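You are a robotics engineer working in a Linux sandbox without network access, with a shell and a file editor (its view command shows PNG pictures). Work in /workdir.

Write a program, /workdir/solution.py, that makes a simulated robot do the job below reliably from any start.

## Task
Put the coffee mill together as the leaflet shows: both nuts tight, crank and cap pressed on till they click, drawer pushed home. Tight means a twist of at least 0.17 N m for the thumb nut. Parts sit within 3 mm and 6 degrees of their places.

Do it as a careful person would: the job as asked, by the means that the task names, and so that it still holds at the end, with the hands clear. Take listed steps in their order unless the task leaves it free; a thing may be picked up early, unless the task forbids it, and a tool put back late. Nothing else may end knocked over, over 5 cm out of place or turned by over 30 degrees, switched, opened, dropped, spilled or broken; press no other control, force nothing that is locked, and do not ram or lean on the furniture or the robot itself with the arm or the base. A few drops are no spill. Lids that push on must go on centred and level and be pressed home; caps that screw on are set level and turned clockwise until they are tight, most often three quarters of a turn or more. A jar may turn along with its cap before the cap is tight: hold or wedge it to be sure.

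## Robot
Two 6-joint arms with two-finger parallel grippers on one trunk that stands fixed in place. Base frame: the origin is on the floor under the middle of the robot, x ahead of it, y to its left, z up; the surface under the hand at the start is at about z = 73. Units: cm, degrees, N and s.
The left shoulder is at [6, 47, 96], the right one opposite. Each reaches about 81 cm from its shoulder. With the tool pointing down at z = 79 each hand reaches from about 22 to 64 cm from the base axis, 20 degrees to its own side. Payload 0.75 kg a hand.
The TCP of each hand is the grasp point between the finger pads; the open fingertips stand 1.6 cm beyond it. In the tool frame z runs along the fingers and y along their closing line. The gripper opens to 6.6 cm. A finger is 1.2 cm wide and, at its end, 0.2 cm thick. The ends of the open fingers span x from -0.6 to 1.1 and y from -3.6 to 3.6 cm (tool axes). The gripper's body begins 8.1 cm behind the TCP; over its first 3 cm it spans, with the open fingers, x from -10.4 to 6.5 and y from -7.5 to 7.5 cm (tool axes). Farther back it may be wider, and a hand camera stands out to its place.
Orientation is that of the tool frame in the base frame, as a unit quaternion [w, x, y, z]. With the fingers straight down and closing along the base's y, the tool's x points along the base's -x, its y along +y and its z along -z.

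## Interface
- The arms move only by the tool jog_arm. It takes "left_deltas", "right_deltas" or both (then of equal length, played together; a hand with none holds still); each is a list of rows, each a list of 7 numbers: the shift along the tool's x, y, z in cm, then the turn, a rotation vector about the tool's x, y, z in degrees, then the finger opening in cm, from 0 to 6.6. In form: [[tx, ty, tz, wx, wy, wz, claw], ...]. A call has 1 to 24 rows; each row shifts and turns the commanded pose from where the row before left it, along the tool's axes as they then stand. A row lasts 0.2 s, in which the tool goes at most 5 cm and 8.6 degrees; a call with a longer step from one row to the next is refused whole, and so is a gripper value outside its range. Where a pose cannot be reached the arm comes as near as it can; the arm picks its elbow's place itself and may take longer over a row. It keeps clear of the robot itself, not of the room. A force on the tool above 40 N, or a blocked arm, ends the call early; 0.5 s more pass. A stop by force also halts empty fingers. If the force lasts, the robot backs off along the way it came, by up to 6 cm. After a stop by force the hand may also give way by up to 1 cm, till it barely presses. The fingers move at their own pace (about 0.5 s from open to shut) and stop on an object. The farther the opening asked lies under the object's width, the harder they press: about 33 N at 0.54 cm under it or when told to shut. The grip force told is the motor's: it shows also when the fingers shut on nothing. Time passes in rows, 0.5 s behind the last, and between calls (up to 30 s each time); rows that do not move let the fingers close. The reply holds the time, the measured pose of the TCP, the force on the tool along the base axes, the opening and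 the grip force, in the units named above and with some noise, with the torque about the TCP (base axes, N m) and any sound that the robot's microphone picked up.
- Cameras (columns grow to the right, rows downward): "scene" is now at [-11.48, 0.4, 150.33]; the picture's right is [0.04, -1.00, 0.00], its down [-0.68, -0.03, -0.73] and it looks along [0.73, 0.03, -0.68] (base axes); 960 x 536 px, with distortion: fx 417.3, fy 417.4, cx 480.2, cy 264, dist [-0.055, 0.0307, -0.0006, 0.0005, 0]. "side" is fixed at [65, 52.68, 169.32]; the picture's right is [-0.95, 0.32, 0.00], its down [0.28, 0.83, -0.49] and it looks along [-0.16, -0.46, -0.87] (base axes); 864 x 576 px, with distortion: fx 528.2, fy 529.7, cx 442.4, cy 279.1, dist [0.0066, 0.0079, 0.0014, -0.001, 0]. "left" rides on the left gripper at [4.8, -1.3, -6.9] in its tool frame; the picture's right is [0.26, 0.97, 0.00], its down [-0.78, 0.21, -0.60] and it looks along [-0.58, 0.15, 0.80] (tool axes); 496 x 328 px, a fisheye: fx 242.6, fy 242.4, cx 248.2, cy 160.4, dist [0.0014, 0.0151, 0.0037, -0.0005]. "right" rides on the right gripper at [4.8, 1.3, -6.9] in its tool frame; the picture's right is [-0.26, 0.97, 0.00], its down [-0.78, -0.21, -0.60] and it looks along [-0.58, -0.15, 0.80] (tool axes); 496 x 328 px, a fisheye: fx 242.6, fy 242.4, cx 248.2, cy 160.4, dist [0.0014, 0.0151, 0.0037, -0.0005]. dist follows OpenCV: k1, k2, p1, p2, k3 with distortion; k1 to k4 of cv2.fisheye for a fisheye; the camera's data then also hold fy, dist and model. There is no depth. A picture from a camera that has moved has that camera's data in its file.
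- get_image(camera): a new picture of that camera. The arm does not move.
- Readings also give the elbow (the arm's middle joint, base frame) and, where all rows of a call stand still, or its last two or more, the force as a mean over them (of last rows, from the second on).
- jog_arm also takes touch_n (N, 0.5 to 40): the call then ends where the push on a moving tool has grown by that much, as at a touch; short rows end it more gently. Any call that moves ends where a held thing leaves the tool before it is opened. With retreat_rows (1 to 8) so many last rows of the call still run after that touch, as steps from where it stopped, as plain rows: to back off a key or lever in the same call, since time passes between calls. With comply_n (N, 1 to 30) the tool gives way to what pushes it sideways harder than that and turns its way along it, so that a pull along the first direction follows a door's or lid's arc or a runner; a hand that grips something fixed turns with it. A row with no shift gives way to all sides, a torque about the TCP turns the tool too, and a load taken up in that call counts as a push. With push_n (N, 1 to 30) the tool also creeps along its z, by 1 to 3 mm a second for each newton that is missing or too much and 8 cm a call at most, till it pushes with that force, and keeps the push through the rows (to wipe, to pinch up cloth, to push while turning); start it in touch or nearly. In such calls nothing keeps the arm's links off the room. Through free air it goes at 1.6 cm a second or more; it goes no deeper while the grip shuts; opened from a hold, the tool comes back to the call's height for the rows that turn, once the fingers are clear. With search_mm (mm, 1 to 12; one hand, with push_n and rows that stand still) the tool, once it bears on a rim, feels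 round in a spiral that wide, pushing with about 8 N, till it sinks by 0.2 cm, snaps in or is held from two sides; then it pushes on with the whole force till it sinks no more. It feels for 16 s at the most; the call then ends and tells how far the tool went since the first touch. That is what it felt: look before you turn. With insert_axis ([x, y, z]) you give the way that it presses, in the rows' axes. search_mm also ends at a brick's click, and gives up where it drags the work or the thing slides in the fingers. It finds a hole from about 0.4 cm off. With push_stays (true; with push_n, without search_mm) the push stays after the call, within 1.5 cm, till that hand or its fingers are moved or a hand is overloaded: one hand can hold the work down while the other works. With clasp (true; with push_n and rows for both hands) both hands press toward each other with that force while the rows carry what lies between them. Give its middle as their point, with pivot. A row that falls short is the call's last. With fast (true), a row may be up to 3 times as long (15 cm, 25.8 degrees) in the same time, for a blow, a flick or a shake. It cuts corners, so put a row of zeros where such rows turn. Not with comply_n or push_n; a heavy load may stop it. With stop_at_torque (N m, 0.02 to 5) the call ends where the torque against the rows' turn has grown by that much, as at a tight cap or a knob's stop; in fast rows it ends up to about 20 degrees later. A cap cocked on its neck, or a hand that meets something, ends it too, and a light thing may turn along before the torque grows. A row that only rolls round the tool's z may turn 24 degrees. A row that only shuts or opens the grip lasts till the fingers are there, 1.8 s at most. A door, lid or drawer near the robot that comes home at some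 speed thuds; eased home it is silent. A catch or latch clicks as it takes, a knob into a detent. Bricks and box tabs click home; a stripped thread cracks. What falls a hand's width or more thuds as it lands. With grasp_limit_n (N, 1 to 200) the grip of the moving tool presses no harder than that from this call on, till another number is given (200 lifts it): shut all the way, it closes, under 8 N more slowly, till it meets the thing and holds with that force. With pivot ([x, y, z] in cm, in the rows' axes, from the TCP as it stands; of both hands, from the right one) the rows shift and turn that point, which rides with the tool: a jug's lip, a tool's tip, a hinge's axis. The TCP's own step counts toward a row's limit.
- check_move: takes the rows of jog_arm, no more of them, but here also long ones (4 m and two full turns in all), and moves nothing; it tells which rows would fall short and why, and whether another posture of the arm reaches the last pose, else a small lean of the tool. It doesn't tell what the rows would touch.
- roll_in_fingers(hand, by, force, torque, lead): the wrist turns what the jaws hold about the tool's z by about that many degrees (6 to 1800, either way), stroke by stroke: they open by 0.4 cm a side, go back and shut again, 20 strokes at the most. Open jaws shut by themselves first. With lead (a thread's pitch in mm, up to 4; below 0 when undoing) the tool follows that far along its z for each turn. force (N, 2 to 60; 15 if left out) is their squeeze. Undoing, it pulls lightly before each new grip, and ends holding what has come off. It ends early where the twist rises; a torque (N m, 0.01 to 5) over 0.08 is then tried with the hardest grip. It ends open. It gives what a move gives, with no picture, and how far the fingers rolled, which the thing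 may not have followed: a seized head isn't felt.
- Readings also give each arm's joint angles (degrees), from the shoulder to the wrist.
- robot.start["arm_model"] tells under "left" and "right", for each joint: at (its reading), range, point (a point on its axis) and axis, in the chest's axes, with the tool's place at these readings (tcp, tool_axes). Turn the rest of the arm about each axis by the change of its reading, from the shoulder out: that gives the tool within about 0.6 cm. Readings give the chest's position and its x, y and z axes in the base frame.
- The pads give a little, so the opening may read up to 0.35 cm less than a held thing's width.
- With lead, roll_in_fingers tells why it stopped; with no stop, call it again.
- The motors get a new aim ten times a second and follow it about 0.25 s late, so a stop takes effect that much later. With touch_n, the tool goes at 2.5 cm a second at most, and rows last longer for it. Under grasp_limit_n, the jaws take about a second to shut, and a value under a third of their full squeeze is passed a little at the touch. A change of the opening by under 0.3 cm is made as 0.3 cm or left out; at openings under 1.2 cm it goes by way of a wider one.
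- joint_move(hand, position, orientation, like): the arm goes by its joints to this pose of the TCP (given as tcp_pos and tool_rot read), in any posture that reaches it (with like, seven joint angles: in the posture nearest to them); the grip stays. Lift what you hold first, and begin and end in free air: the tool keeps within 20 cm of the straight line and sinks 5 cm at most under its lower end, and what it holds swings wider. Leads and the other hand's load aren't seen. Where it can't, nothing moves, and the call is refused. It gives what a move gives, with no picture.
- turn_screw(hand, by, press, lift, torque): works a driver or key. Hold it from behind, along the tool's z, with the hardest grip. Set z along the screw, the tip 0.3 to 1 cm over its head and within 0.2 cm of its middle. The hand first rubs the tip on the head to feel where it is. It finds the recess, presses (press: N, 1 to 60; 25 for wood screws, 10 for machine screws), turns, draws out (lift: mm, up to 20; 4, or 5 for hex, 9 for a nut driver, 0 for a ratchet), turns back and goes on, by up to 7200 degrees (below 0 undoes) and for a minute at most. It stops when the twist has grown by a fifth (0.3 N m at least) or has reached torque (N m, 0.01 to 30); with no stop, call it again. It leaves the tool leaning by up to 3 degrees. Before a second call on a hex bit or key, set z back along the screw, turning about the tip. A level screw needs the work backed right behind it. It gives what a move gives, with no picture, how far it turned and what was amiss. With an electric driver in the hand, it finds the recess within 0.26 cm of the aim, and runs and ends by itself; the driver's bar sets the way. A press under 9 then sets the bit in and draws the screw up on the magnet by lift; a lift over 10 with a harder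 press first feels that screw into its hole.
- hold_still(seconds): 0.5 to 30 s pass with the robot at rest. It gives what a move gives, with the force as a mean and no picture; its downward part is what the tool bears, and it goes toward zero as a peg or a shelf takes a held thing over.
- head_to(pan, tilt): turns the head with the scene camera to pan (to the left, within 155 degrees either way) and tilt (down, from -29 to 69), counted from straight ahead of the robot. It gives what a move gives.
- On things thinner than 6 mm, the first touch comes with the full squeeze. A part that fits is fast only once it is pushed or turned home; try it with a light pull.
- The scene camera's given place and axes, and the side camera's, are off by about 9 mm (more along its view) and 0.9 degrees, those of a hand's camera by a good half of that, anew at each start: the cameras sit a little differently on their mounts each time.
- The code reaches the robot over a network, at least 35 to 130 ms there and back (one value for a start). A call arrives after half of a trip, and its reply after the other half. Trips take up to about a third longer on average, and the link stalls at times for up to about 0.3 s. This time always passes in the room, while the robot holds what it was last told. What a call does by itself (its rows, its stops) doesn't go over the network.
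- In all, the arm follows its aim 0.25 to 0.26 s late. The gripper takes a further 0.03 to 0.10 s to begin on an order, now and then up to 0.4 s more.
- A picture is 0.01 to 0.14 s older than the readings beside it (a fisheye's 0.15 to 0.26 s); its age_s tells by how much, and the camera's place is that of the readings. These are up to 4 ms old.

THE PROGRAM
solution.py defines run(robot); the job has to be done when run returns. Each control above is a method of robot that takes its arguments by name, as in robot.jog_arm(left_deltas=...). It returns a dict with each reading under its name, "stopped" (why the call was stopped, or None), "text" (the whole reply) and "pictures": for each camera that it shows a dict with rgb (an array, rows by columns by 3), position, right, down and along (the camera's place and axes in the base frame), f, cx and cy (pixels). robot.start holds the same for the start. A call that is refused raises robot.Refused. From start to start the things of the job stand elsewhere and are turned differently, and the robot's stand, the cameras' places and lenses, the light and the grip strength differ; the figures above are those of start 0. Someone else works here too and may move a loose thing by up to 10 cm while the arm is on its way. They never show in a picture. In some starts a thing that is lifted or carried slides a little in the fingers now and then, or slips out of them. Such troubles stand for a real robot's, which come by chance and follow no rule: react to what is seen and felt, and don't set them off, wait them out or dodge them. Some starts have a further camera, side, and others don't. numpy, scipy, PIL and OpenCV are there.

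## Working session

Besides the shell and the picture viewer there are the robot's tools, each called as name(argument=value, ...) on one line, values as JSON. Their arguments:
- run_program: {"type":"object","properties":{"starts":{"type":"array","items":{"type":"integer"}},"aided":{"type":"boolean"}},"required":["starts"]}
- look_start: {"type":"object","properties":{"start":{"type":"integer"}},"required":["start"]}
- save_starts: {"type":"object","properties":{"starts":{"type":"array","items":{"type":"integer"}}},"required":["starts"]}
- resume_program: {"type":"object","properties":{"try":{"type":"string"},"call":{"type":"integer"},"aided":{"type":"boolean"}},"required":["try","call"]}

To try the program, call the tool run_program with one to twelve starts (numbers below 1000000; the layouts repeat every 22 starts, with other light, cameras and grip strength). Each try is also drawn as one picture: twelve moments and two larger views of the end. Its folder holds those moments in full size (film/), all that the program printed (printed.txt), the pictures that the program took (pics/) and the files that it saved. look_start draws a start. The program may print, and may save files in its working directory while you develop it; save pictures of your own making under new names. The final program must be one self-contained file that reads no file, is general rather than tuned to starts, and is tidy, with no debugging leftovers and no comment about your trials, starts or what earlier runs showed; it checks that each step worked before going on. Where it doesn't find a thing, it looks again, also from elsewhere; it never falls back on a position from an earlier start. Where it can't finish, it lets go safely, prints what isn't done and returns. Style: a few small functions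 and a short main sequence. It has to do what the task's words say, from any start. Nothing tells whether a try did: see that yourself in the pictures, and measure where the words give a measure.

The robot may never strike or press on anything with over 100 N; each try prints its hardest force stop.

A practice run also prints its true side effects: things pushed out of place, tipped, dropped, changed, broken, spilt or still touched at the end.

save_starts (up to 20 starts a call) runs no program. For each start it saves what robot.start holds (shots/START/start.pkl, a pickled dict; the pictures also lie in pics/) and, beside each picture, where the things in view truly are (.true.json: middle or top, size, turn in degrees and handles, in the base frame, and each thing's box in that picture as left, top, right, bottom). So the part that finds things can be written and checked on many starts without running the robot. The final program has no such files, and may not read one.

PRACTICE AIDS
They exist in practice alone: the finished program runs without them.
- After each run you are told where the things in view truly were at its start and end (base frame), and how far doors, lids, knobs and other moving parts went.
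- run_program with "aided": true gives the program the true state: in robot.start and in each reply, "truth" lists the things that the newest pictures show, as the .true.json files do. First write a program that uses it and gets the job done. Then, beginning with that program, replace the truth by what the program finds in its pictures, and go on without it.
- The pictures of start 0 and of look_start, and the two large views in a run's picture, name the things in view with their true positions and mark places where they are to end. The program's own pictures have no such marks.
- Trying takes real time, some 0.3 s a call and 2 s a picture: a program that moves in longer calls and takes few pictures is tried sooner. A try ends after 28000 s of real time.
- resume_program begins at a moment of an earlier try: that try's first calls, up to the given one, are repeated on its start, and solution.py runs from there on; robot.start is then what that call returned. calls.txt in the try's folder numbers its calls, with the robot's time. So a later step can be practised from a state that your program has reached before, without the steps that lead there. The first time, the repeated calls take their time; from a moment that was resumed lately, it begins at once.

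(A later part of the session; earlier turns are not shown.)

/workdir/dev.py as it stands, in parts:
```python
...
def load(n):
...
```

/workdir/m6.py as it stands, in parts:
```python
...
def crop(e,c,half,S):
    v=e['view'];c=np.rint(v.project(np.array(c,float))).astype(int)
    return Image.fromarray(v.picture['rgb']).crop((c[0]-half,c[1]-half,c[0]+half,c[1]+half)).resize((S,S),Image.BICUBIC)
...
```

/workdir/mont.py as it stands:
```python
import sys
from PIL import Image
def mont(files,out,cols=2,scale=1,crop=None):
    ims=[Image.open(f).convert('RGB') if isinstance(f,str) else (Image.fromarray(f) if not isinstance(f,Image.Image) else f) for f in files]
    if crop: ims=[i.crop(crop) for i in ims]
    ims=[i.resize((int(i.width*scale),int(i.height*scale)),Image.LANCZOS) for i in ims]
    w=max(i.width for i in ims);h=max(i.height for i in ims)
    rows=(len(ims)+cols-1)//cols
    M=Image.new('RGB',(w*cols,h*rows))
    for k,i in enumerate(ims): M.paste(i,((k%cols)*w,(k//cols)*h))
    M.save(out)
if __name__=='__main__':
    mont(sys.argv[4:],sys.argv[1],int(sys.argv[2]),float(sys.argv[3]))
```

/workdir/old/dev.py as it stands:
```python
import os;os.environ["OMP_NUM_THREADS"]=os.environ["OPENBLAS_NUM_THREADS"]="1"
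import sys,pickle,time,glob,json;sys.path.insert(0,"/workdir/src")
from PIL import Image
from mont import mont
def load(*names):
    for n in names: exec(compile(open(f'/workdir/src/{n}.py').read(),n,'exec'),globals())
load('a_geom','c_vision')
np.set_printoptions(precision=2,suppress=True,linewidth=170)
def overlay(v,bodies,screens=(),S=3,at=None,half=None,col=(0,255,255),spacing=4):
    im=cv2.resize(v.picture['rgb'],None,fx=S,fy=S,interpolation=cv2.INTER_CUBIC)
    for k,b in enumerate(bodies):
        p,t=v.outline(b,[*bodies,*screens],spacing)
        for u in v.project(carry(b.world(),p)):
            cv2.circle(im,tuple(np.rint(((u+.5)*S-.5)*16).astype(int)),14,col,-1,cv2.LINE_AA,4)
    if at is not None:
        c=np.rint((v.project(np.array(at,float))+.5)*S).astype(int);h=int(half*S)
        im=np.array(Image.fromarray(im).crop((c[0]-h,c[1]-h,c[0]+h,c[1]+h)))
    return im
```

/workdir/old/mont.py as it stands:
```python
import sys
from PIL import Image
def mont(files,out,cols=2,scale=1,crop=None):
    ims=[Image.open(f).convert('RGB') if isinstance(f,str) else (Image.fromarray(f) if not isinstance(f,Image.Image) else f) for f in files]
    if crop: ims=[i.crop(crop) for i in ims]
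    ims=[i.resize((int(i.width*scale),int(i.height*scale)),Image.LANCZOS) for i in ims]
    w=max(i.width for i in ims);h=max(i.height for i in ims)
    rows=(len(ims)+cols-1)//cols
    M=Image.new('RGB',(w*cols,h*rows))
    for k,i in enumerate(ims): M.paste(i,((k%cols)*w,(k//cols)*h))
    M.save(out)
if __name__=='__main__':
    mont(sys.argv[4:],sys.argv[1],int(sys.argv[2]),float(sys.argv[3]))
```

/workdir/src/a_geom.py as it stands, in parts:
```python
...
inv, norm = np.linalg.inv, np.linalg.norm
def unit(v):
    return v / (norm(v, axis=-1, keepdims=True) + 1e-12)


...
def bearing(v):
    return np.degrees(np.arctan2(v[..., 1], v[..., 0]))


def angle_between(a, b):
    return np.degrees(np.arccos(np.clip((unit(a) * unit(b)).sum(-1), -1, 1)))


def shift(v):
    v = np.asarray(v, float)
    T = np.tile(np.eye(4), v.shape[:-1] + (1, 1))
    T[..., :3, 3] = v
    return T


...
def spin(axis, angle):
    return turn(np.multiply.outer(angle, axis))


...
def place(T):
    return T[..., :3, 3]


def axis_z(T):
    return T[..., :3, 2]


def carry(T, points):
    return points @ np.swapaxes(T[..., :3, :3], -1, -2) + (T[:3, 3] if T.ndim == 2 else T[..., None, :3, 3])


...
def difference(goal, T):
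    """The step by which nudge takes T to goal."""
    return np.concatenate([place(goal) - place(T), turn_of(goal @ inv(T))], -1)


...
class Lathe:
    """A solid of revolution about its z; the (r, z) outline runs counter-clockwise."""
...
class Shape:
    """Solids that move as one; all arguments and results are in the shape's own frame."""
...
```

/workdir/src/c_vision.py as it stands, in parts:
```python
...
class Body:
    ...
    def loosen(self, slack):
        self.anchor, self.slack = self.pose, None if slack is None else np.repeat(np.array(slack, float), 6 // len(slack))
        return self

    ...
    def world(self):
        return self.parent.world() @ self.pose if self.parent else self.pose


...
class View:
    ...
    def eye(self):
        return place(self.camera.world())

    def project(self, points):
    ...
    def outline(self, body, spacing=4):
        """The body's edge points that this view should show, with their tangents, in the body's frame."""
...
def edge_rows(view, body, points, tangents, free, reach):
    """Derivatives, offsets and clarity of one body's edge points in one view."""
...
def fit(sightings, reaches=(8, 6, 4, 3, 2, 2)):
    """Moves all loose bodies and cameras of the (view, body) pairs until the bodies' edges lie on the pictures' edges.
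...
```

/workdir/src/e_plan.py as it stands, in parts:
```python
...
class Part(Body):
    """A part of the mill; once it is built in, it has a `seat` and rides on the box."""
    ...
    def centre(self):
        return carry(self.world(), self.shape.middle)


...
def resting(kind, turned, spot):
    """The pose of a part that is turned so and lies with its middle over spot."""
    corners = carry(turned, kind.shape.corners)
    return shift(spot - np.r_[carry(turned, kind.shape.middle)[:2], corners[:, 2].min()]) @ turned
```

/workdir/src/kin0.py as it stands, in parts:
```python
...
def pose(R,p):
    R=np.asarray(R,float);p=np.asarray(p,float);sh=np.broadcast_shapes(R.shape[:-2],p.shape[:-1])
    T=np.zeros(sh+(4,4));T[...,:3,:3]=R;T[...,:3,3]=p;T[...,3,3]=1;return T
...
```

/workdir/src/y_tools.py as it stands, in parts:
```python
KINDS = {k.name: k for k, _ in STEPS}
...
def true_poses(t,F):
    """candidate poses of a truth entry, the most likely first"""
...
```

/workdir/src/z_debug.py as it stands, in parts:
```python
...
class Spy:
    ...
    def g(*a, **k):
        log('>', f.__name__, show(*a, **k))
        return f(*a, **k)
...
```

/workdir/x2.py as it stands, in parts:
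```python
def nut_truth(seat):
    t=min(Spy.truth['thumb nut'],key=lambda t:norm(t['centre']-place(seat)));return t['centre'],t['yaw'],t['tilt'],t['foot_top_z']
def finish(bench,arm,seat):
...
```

View /tmp/m.jpg

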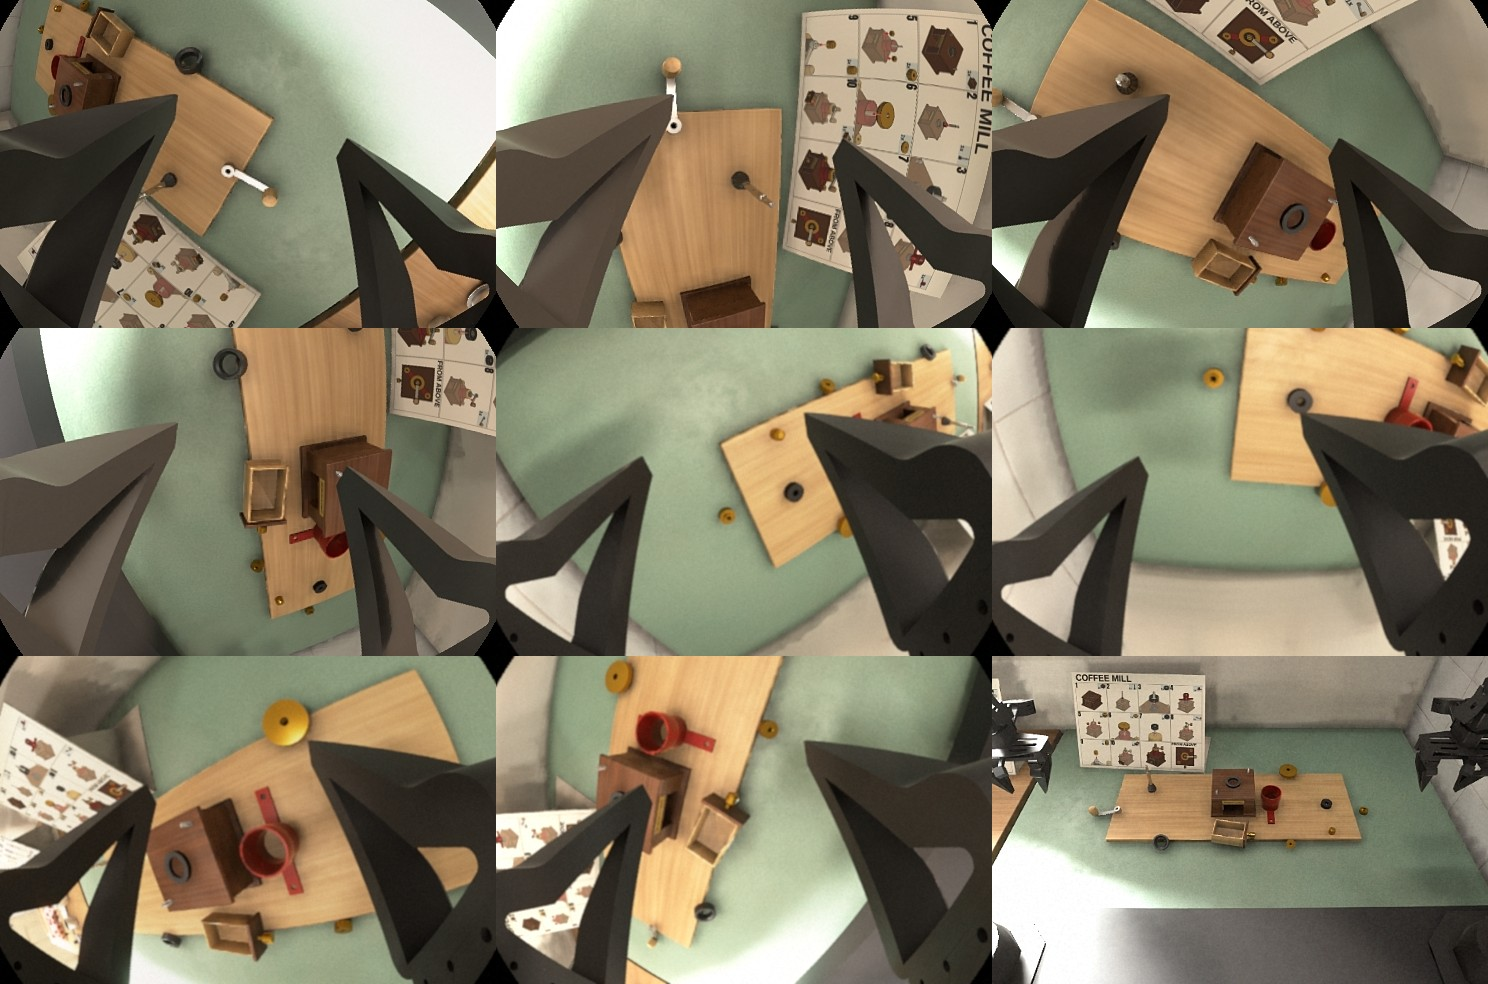

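```bash
cd /workdir; cat > t_c1.py <<'E'
from dev import *
rows={}
for n in range(22):
    b,V=load(n)
    for name in sys.argv[2:]:
        for v in [v for v in V if v.tag==sys.argv[1] and v.r['name']==name][:2]:
            c=v.project(v.r['target']);h=KINDS[name].shape.radius*1.3*v.f/norm(v.eye()-v.r['target'])+6
            rows.setdefault(name,[]).append(np.array(Image.fromarray(v.picture['rgb']).crop(tuple(np.r_[c-h,c+h].round().astype(int))).resize((136,136),Image.BICUBIC)))
ims=[i for k in rows for i in (rows[k]+[rows[k][0]*0]*44)[:44]]
Image.fromarray(np.concatenate([np.concatenate(ims[i:i+11],1) for i in range(0,len(ims),11)])).save('/tmp/m.jpg',quality=90)
E
time python3 t_c1.py mid "mill crank" "burr spindle"
```

```text
real	0m17.169s
user	0m16.162s
sys	0m0.487s
```

View /tmp/m.jpg

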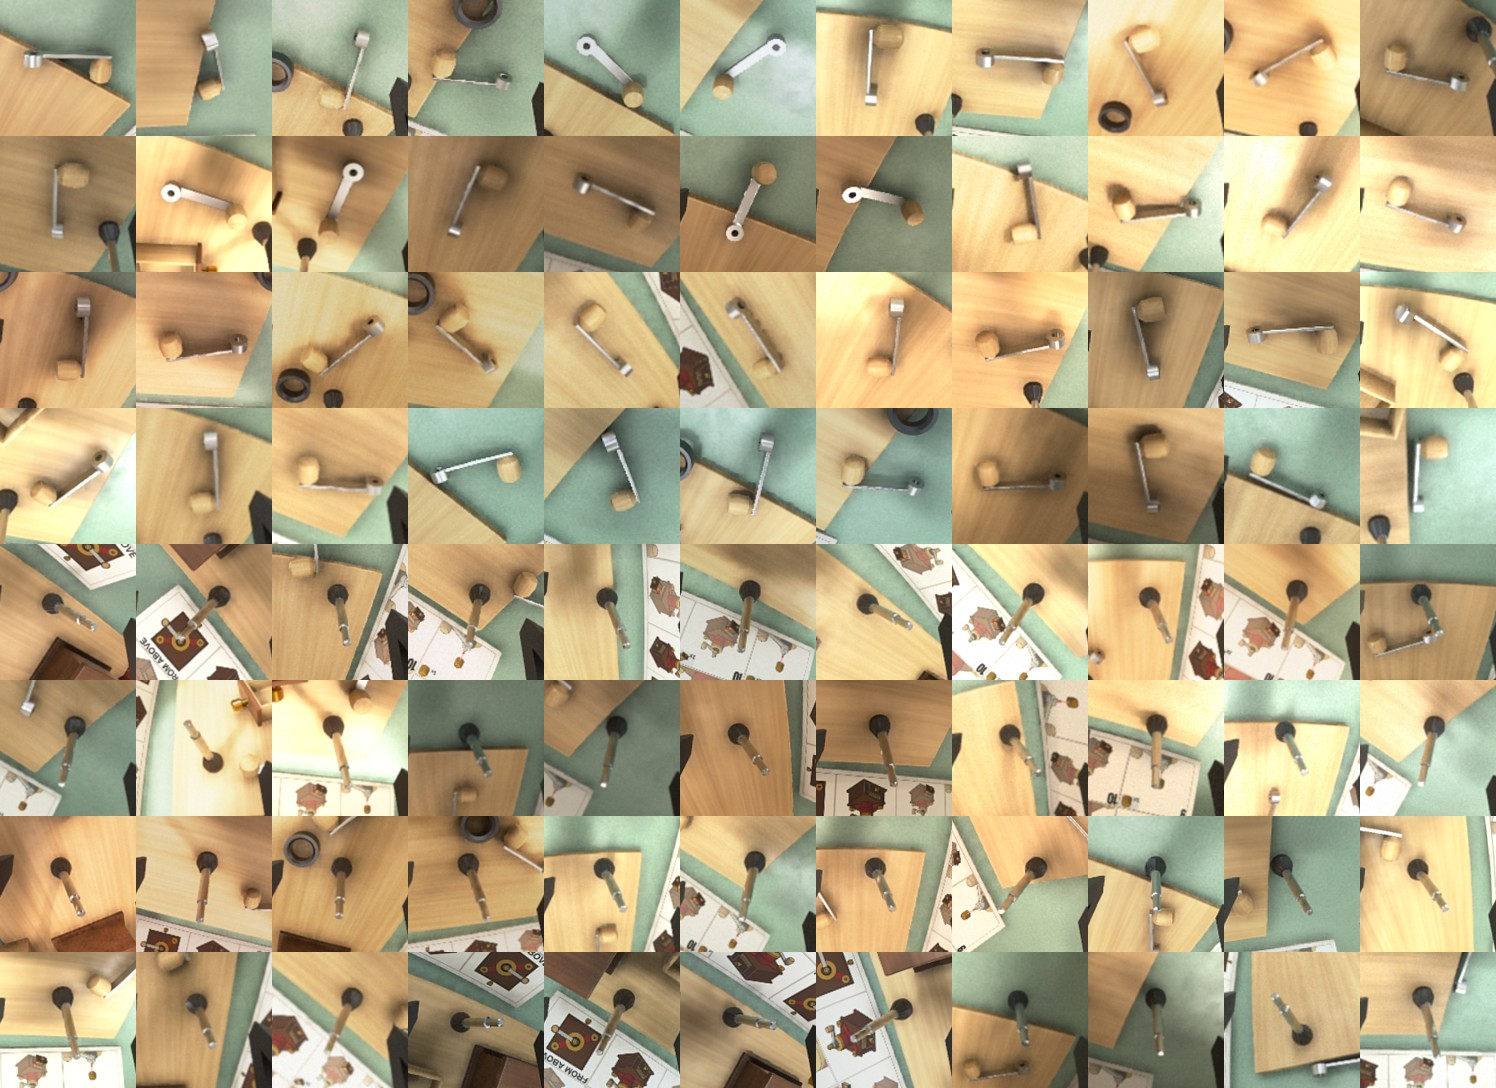

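```bash
cd /workdir; cat > t_gt.py <<'E'
from dev import *
def one(n):
    b,V=load(n);G=[]
    for name,ts in b.truth.items():
        if name not in KINDS: continue
        seen={tuple(t['centre']):t for v in V for t in v.r['truth'] if t['name']==name}
        for c,t in seen.items():
            idx=[i for i,v in enumerate(V) if any(u['name']==name and norm(np.subtract(u['centre'],c))<.25 for u in v.r['truth'])]
            if any(g['name']==name and norm(np.subtract(g['t']['centre'],c))<.25 for g in G): continue
            P=[b.D@T for T in true_poses(t,b.F)[:10]];p=Part(KINDS[name],P[0])
            vs=sorted([V[i] for i in idx if len(V[i].outline(p)[0])>15],key=lambda v:norm(v.eye()-p.centre()))[:5]
            res=[]
            for p.pose in P:
                p.loosen((0.3,4));res.append((fit([(v,p) for v in vs],(5,4,3,2)),p.pose))
            s,p.pose=max(res,key=lambda r:r[0])
            G.append(dict(name=name,pose=p.pose,idx=idx,sup=s,t=t,err=carry(inv(b.D),p.centre())-c))
    pickle.dump(G,open(f'data/gt{n}.pkl','wb'));return n,G
from multiprocessing import Pool
with Pool(2) as P:
    for n,G in P.imap(one,range(22)):
        print(n,len(G),' '.join('%s:%.2f/%.2f'%(g['name'].split()[1][:3],g['sup'],norm(g['err'])) for g in G))
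E
time python3 t_gt.py
```

```text
0 10 cra:0.57/0.28 nut:0.83/0.28 nut:0.82/0.27 rin:0.73/0.25 col:0.72/0.32 spi:0.69/0.10 lid:0.82/0.35 dra:0.57/0.11 hop:0.75/0.24 cap:0.67/0.14
1 12 cap:0.73/0.14 spi:0.72/0.25 rin:0.74/0.44 col:0.67/0.37 dra:0.56/0.19 cra:0.50/0.24 hop:0.77/0.26 lid:0.76/0.59 nut:0.84/0.29 nut:0.87/0.19 nut:0.21/0.20 nut:0.83/0.23
2 11 lid:0.85/0.72 cra:0.63/0.20 rin:0.61/0.38 hop:0.75/0.31 dra:0.62/0.23 spi:0.70/0.33 nut:0.80/0.37 nut:0.81/0.30 nut:0.74/0.25 col:0.74/0.32 cap:0.78/0.15
3 10 lid:0.78/0.38 hop:0.77/0.20 rin:0.74/0.32 nut:0.82/0.21 nut:0.83/0.21 cap:0.74/0.14 col:0.80/0.28 dra:0.59/0.10 spi:0.71/0.13 cra:0.56/0.11
4 10 cap:0.77/0.17 rin:0.71/0.40 cra:0.47/0.16 spi:0.67/0.14 hop:0.78/0.19 nut:0.80/0.33 nut:0.85/0.24 lid:0.87/0.53 col:0.77/0.31 dra:0.67/0.09
5 10 col:0.72/0.24 rin:0.68/0.31 cap:0.78/0.23 dra:0.54/0.14 nut:0.80/0.27 nut:0.82/0.28 cra:0.49/0.23 hop:0.78/0.22 lid:0.82/0.37 spi:0.66/0.26
6 10 col:0.64/0.23 cra:0.61/0.25 dra:0.50/0.06 nut:0.82/0.30 nut:0.81/0.39 lid:0.83/0.54 hop:0.74/0.27 rin:0.71/0.23 cap:0.72/0.11 spi:0.70/0.21
7 10 cap:0.72/0.15 spi:0.62/0.10 cra:0.50/0.14 nut:0.83/0.28 nut:0.72/0.24 col:0.73/0.29 rin:0.73/0.33 lid:0.69/0.45 hop:0.73/0.30 dra:0.55/0.10
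8 10 rin:0.70/0.34 nut:0.78/0.29 nut:0.64/0.27 col:0.70/0.28 hop:0.69/0.24 cra:0.69/0.25 spi:0.74/0.07 cap:0.73/0.20 lid:0.81/0.59 dra:0.54/0.12
9 10 nut:0.77/0.17 nut:0.82/0.30 rin:0.70/0.35 cra:0.55/0.17 cap:0.76/0.07 dra:0.61/0.14 col:0.73/0.20 hop:0.72/0.20 spi:0.65/0.05 lid:0.81/0.47
10 11 col:0.60/0.24 dra:0.61/0.04 nut:0.82/0.26 nut:0.77/0.16 cap:0.68/0.10 rin:0.75/0.23 spi:0.66/0.21 hop:0.76/0.19 lid:0.78/0.33 lid:0.63/0.23 cra:0.53/0.23
11 10 rin:0.79/0.32 cap:0.81/0.16 hop:0.70/0.25 col:0.71/0.27 lid:0.83/0.41 nut:0.82/0.21 nut:0.83/0.24 spi:0.77/0.09 dra:0.58/0.10 cra:0.56/0.38
12 11 rin:0.72/0.41 col:0.72/0.29 hop:0.70/0.18 cra:0.53/0.20 cra:0.41/0.17 spi:0.73/0.16 lid:0.83/0.53 dra:0.52/0.02 cap:0.71/0.05 nut:0.63/0.27 nut:0.80/0.21
13 11 cra:0.50/0.13 hop:0.65/0.26 spi:0.70/0.08 rin:0.75/0.38 lid:0.83/0.57 dra:0.55/0.12 col:0.60/0.24 nut:0.72/0.33 nut:0.80/0.11 nut:0.65/0.22 cap:0.72/0.07
14 10 cra:0.60/0.31 spi:0.75/0.18 nut:0.80/0.27 nut:0.82/0.40 col:0.71/0.40 dra:0.55/0.18 hop:0.74/0.24 rin:0.79/0.36 cap:0.75/0.09 lid:0.80/0.59
15 11 cra:0.55/0.15 dra:0.59/0.05 spi:0.70/0.08 rin:0.75/0.27 cap:0.73/0.14 lid:0.75/0.55 nut:0.76/0.22 nut:0.82/0.30 hop:0.75/0.23 col:0.72/0.34 col:0.74/0.29
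16 10 spi:0.74/0.16 nut:0.80/0.22 nut:0.83/0.24 col:0.76/0.38 rin:0.74/0.22 lid:0.85/0.48 dra:0.58/0.07 hop:0.74/0.26 cap:0.70/0.10 cra:0.58/0.25
17 11 dra:0.52/0.11 nut:0.81/0.17 nut:0.83/0.23 rin:0.66/0.29 col:0.73/0.31 lid:0.85/0.67 spi:0.62/0.20 cra:0.52/0.33 hop:0.72/0.15 cap:0.71/0.04 cap:0.74/0.12
18 10 rin:0.77/0.31 hop:0.65/0.18 cra:0.51/0.15 col:0.68/0.21 nut:0.80/0.21 nut:0.83/0.25 cap:0.73/0.27 spi:0.75/0.14 dra:0.62/0.15 lid:0.83/0.45
19 10 cap:0.77/0.10 spi:0.76/0.08 rin:0.73/0.34 nut:0.83/0.27 nut:0.42/0.23 cra:0.55/0.30 hop:0.72/0.17 lid:0.84/0.48 dra:0.62/0.13 col:0.72/0.24
20 10 spi:0.57/0.35 rin:0.69/0.32 cra:0.44/0.34 hop:0.63/0.17 lid:0.65/0.16 nut:0.87/0.19 nut:0.78/0.30 dra:0.55/0.17 col:0.76/0.21 cap:0.70/0.11
21 10 cap:0.70/0.13 nut:0.77/0.25 nut:0.79/0.27 dra:0.57/0.02 hop:0.66/0.14 cra:0.57/0.25 lid:0.84/0.53 rin:0.70/0.29 spi:0.70/0.13 col:0.59/0.15
real	0m50.445s
user	1m36.838s
sys	0m0.595s
```

```bash
cd /workdir; python3 - <<'E'
from dev import *
E={}
for n in range(22):
    for g in pickle.load(open(f'data/gt{n}.pkl','rb')):
        E.setdefault(g['name'],[]).append(np.r_[g['err'],angle_between(axis_z(g['pose']),Z)-g['t']['tilt']])
for k,e in E.items(): e=np.array(e);print(k,np.median(e,0),e.std(0))
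b,V=load(2);G=pickle.load(open('data/gt2.pkl','rb'));ims=[]
for name in ('hopper lid','burr ring','thumb nut'):
    g=[g for g in G if g['name']==name][0];p=Part(KINDS[name],b.D@true_poses(g['t'],b.F)[0]);q=Part(KINDS[name],g['pose'])
    for v in [v for v in V if v.tag=='close' and v.r['name']==name][:2]:
        ims+=[overlay(v,[x],S=4,at=p.centre(),half=55) for x in (p,q)]
Image.fromarray(np.concatenate([np.concatenate(ims[i:i+4],1) for i in (0,4,8)])).save('/tmp/m.jpg',quality=90)
E
```

```text
mill crank [ 0.08  0.03 -0.16 -0.13] [0.1  0.08 0.12 2.59]
thumb nut [-0.09 -0.04  0.22  0.8 ] [0.07 0.05 0.07 0.73]
burr ring [-0.11  0.04  0.28  0.56] [0.07 0.07 0.07 0.54]
setting collar [-0.1  -0.05  0.24  0.31] [0.06 0.05 0.07 0.43]
burr spindle [ 0.07  0.   -0.02  0.42] [0.1  0.09 0.1  0.14]
hopper lid [-0.15 -0.11  0.44  0.75] [0.1  0.09 0.13 0.53]
grounds drawer [-0.04  0.01 -0.03  0.34] [0.06 0.05 0.07 0.44]
bean hopper [-0.08 -0.04  0.19  0.37] [0.05 0.03 0.05 0.22]
spindle cap [ 0.03  0.   -0.06  2.57] [0.09 0.07 0.07 0.76]
```

View /tmp/m.jpg

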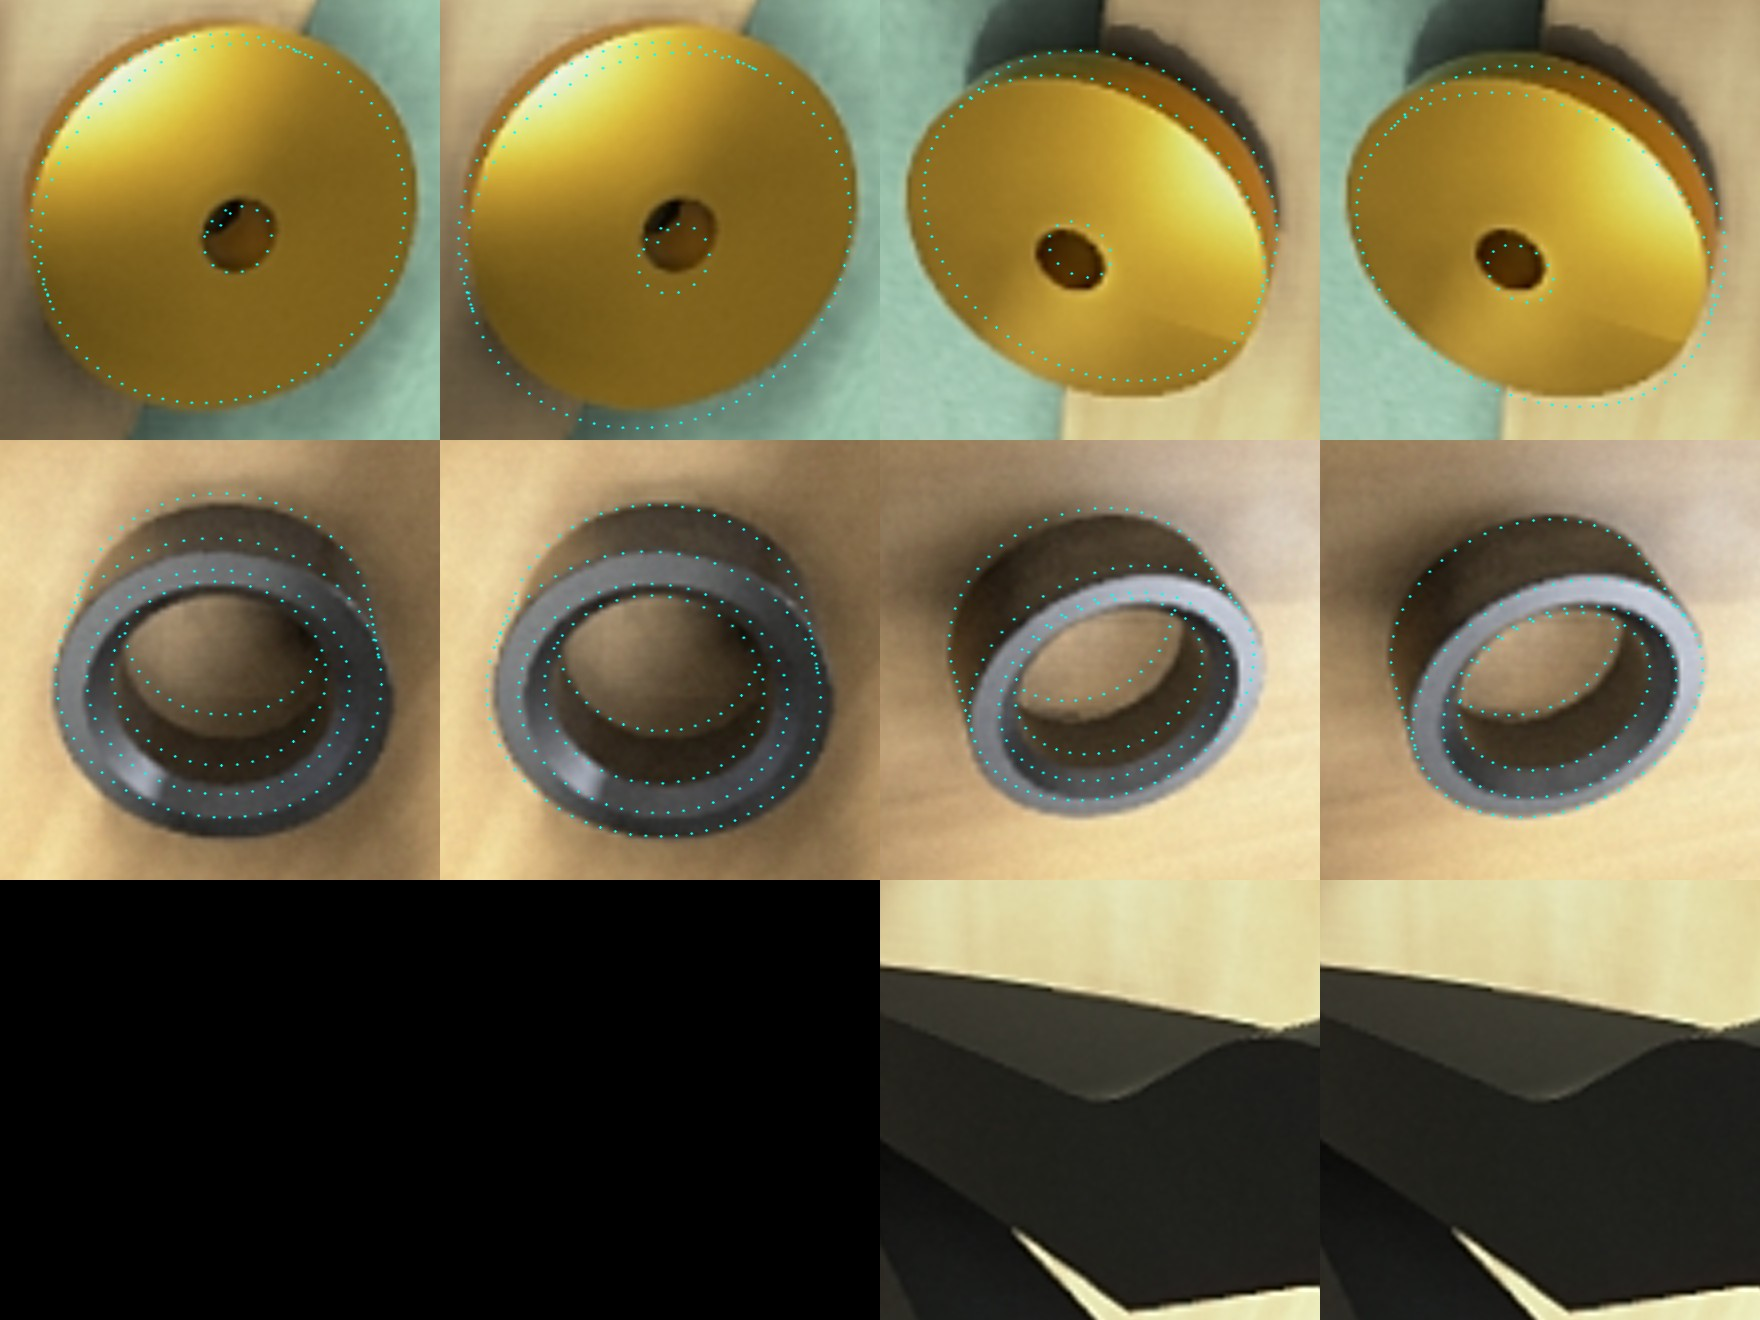

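```bash
cd /workdir; cat > t_shape.py <<'E'
from dev import *
names=['thumb nut','burr ring','setting collar','hopper lid','spindle cap','bean hopper','burr spindle','mill crank']
inst={k:[] for k in names}
for n in range(22):
    b,V=load(n)
    for g in pickle.load(open(f'data/gt{n}.pkl','rb')):
        if g['name'] in names and g['sup']>.45:
            p=Part(KINDS[g['name']],g['pose']);c=carry(b.D,np.array(g['t']['centre']));flat=g['t']['tilt'] in(0,180)
            if flat:
                R=spin(Z,bearing(p.pose[:,0]))@spin(X,g['t']['tilt']);p.pose=resting(p.kind,b.board.pose@inv(shift(place(b.board.pose)))@R,np.r_[c[:2],place(b.board.pose)[2]+(0 if g['t']['foot_top_z'][0]>74 else -1.5)])
                p.loosen((.1,.1,.01,.05,.05,3))
            else: p.pose=shift(c-p.centre())@p.pose;p.loosen((.08,.08,.05,2,2,3))
            vs=sorted([V[i] for i in g['idx'] if V[i].tag in('close','mid') and V[i].r['name']==g['name'] and norm(V[i].r['target']-c)<1],key=lambda v:norm(v.eye()-c))[:3]
            if len(vs)>1: inst[g['name']].append((p,vs))
def rebuild(k,outl):
    k.shape=Shape(*[Lathe(s.paint,o,s.at) if o is not None else s for s,o in zip(k.shape.solids,outl)])
for name in (sys.argv[1:] or names):
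    k=KINDS[name];outl=[s.a.copy() if isinstance(s,Lathe) else None for s in k.shape.solids];o0=[None if o is None else o.copy() for o in outl]
    off=np.cumsum([0]+[0 if o is None else 2*len(o) for o in outl]);N=off[-1]
    for it in range(4):
        H=np.zeros((N,N));g=np.zeros(N);sup=[]
        for p,vs in inst[name]:
            p.shape=k.shape;sup.append(fit([(v,p) for v in vs],(4,3,2)));free=[p]+[v.camera.parent for v in vs];A=[];r=[];w=[]
            for v in vs:
                pts,tan=v.outline(p,3)
                if not len(pts): continue
                rows,o,cl=edge_rows(v,p,pts,tan,free,3 if it<2 else 2);S=np.zeros((len(pts),N));T=p.world();slope=rows[:,:3]@T[:3,:3]
                for s,a0,ol in zip(k.shape.solids,off,outl):
                    if ol is None: continue
                    q=carry(s.back,pts);rz=np.c_[np.hypot(q[:,0],q[:,1]),q[:,2]];sl=slope@s.at[:3,:3];sr=(sl[:,:2]*unit(q[:,:2])).sum(1)
                    al=np.clip(((rz[:,None]-s.a)*s.d).sum(-1)/(s.d**2).sum(-1),0,1);d=norm(rz[:,None]-s.a-al[...,None]*s.d,axis=-1);j=d.argmin(1);I=np.flatnonzero(d.min(1)<.004)
                    for jj,ww in ((j[I],1-al[I,j[I]]),((j[I]+1)%len(ol),al[I,j[I]])):
                        S[I,a0+2*jj]+=ww*sr[I];S[I,a0+2*jj+1]+=ww*sl[I,2]
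                A.append(np.c_[S,rows]);r.append(o);w.append(cl/(1+(o/.8)**2)*min(1,120/len(o)))
            A,r,w=map(np.concatenate,(A,r,w));pr=np.concatenate([n.slack for n in free])**-2.;M=(A.T*w)@A;y=(A.T*w)@r
            M[N:,N:]+=np.diag(pr);y[N:]+=pr*np.concatenate([difference(n.anchor,n.pose) for n in free]);K=M[:N,N:]@inv(M[N:,N:])
            H+=M[:N,:N]-K@M[N:,:N];g+=y[:N]-K@y[N:]
        x=np.concatenate([(o-a).ravel() for o,a in zip(outl,o0) if o is not None]);lam=np.concatenate([np.where(a==0,1e8,1/.03**2).ravel() for a in o0 if a is not None])
        dx=np.linalg.solve(H+np.diag(lam),g-lam*x);sd=np.sqrt(np.diag(inv(H+np.diag(lam))))
        outl=[None if o is None else np.where(a==0,0,o+dx[a0:a0+o.size].reshape(-1,2)) for o,a,a0 in zip(outl,o0,off)];rebuild(k,outl)
        print(name,it,'sup %.3f'%np.mean(sup),len(sup))
    for o,a,a0 in zip(outl,o0,off):
        if o is not None: print('   ',' '.join('(%.2f,%.2f)>(%.2f%s,%.2f%s)'%(*u,w[0],'?'*int(s[0]>.015),w[1],'?'*int(s[1]>.015)) for u,w,s in zip(a,o,sd[a0:a0+o.size].reshape(-1,2))))
E
time python3 t_shape.py | grep -v " [12] sup"
```

```text
thumb nut 0 sup 0.756 43
thumb nut 3 sup 0.834 43
    (0.29,0.00)>(0.34,0.00) (0.59,0.00)>(0.63,0.00) (0.59,0.42)>(0.63,0.43?) (1.20,0.42)>(1.23,0.44) (1.20,1.55)>(1.24,1.55) (0.29,1.55)>(0.31,1.53)
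burr ring 0 sup 0.678 22
burr ring 3 sup 0.766 22
    (1.37,0.00)>(1.47,0.00) (2.05,0.00)>(2.10,0.00) (2.05,1.55)>(2.11,1.56) (1.65,1.55)>(1.71,1.59) (1.37,1.27)>(1.40,1.28)
setting collar 0 sup 0.675 22
setting collar 3 sup 0.732 22
    (0.67,0.00)>(0.65,0.00) (1.55,0.00)>(1.58,0.00) (1.55,1.15)>(1.59,1.19) (0.67,1.15)>(0.64,1.25) (0.52,1.00)>(0.49,1.03?) (0.52,0.15)>(0.51,0.14)
hopper lid 0 sup 0.627 22
hopper lid 3 sup 0.853 22
    (0.51,0.00)>(0.53,0.00) (2.40,0.00)>(2.35?,0.00) (2.40,0.61)>(2.40?,0.61?) (2.80,0.61)>(2.89,0.55) (2.80,1.49)>(2.92,1.52) (1.00,1.72)>(1.00?,1.72?) (0.51,1.72)>(0.54,1.73)
spindle cap 0 sup 0.685 22
spindle cap 3 sup 0.791 22
    (0.36,0.00)>(0.37?,0.00) (0.90,0.00)>(0.87,0.00) (0.90,1.05)>(0.89,1.06?) (0.85,1.45)>(0.81,1.53) (0.42,1.80)>(0.42?,1.81?) (0.00,1.80)>(0.00,1.80?) (0.00,1.00)>(0.00,1.00?) (0.36,1.00)>(0.36?,1.00?)
bean hopper 0 sup 0.707 22
bean hopper 3 sup 0.747 22
    (2.20,0.00)>(2.24,0.00) (2.54,0.00)>(2.61,0.00) (2.54,2.00)>(2.66,1.98?) (2.80,3.20)>(2.79,3.19?) (2.87,5.40)>(2.91,5.38) (2.60,5.40)>(2.64,5.39) (2.50,3.20)>(2.50?,3.20?) (2.20,2.00)>(2.18?,2.00?)
    (0.33,0.00)>(0.33?,0.00) (0.35,0.00)>(0.35?,0.00) (0.35,0.32)>(0.36,0.34?) (0.33,0.32)>(0.36,0.34?)
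    (0.33,0.00)>(0.33?,0.00) (0.35,0.00)>(0.35?,0.00) (0.35,0.32)>(0.36,0.33?) (0.33,0.32)>(0.35,0.33?)
burr spindle 0 sup 0.683 22
burr spindle 3 sup 0.722 22
    (0.00,0.00)>(0.00,0.00) (1.30,0.00)>(1.27,0.00) (1.30,0.78)>(1.30,0.79?) (0.70,2.54)>(0.68,2.65) (0.00,2.54)>(0.00,2.54?)
    (0.00,2.54)>(0.00,2.54?) (0.50,2.54)>(0.49,2.55?) (0.50,7.80)>(0.49,7.73) (0.35,7.80)>(0.34,7.83) (0.35,9.96)>(0.34,9.94) (0.31,10.00)>(0.34,9.94) (0.00,10.00)>(0.00,10.00?)
mill crank 0 sup 0.524 21
mill crank 3 sup 0.573 21
    (0.40,0.00)>(0.44?,0.00) (1.02,0.00)>(1.00,0.00) (1.02,1.27)>(1.00,1.20) (0.40,1.27)>(0.38,1.20)
    (0.00,0.40)>(0.00,0.40?) (0.70,0.40)>(0.68,0.37) (1.21,1.40)>(1.19,1.32?) (1.21,2.44)>(1.19,2.42?) (1.00,3.30)>(1.00,3.20) (0.00,3.30)>(0.00,3.30?)
real	0m51.494s
user	0m48.439s
sys	0m2.070s
```

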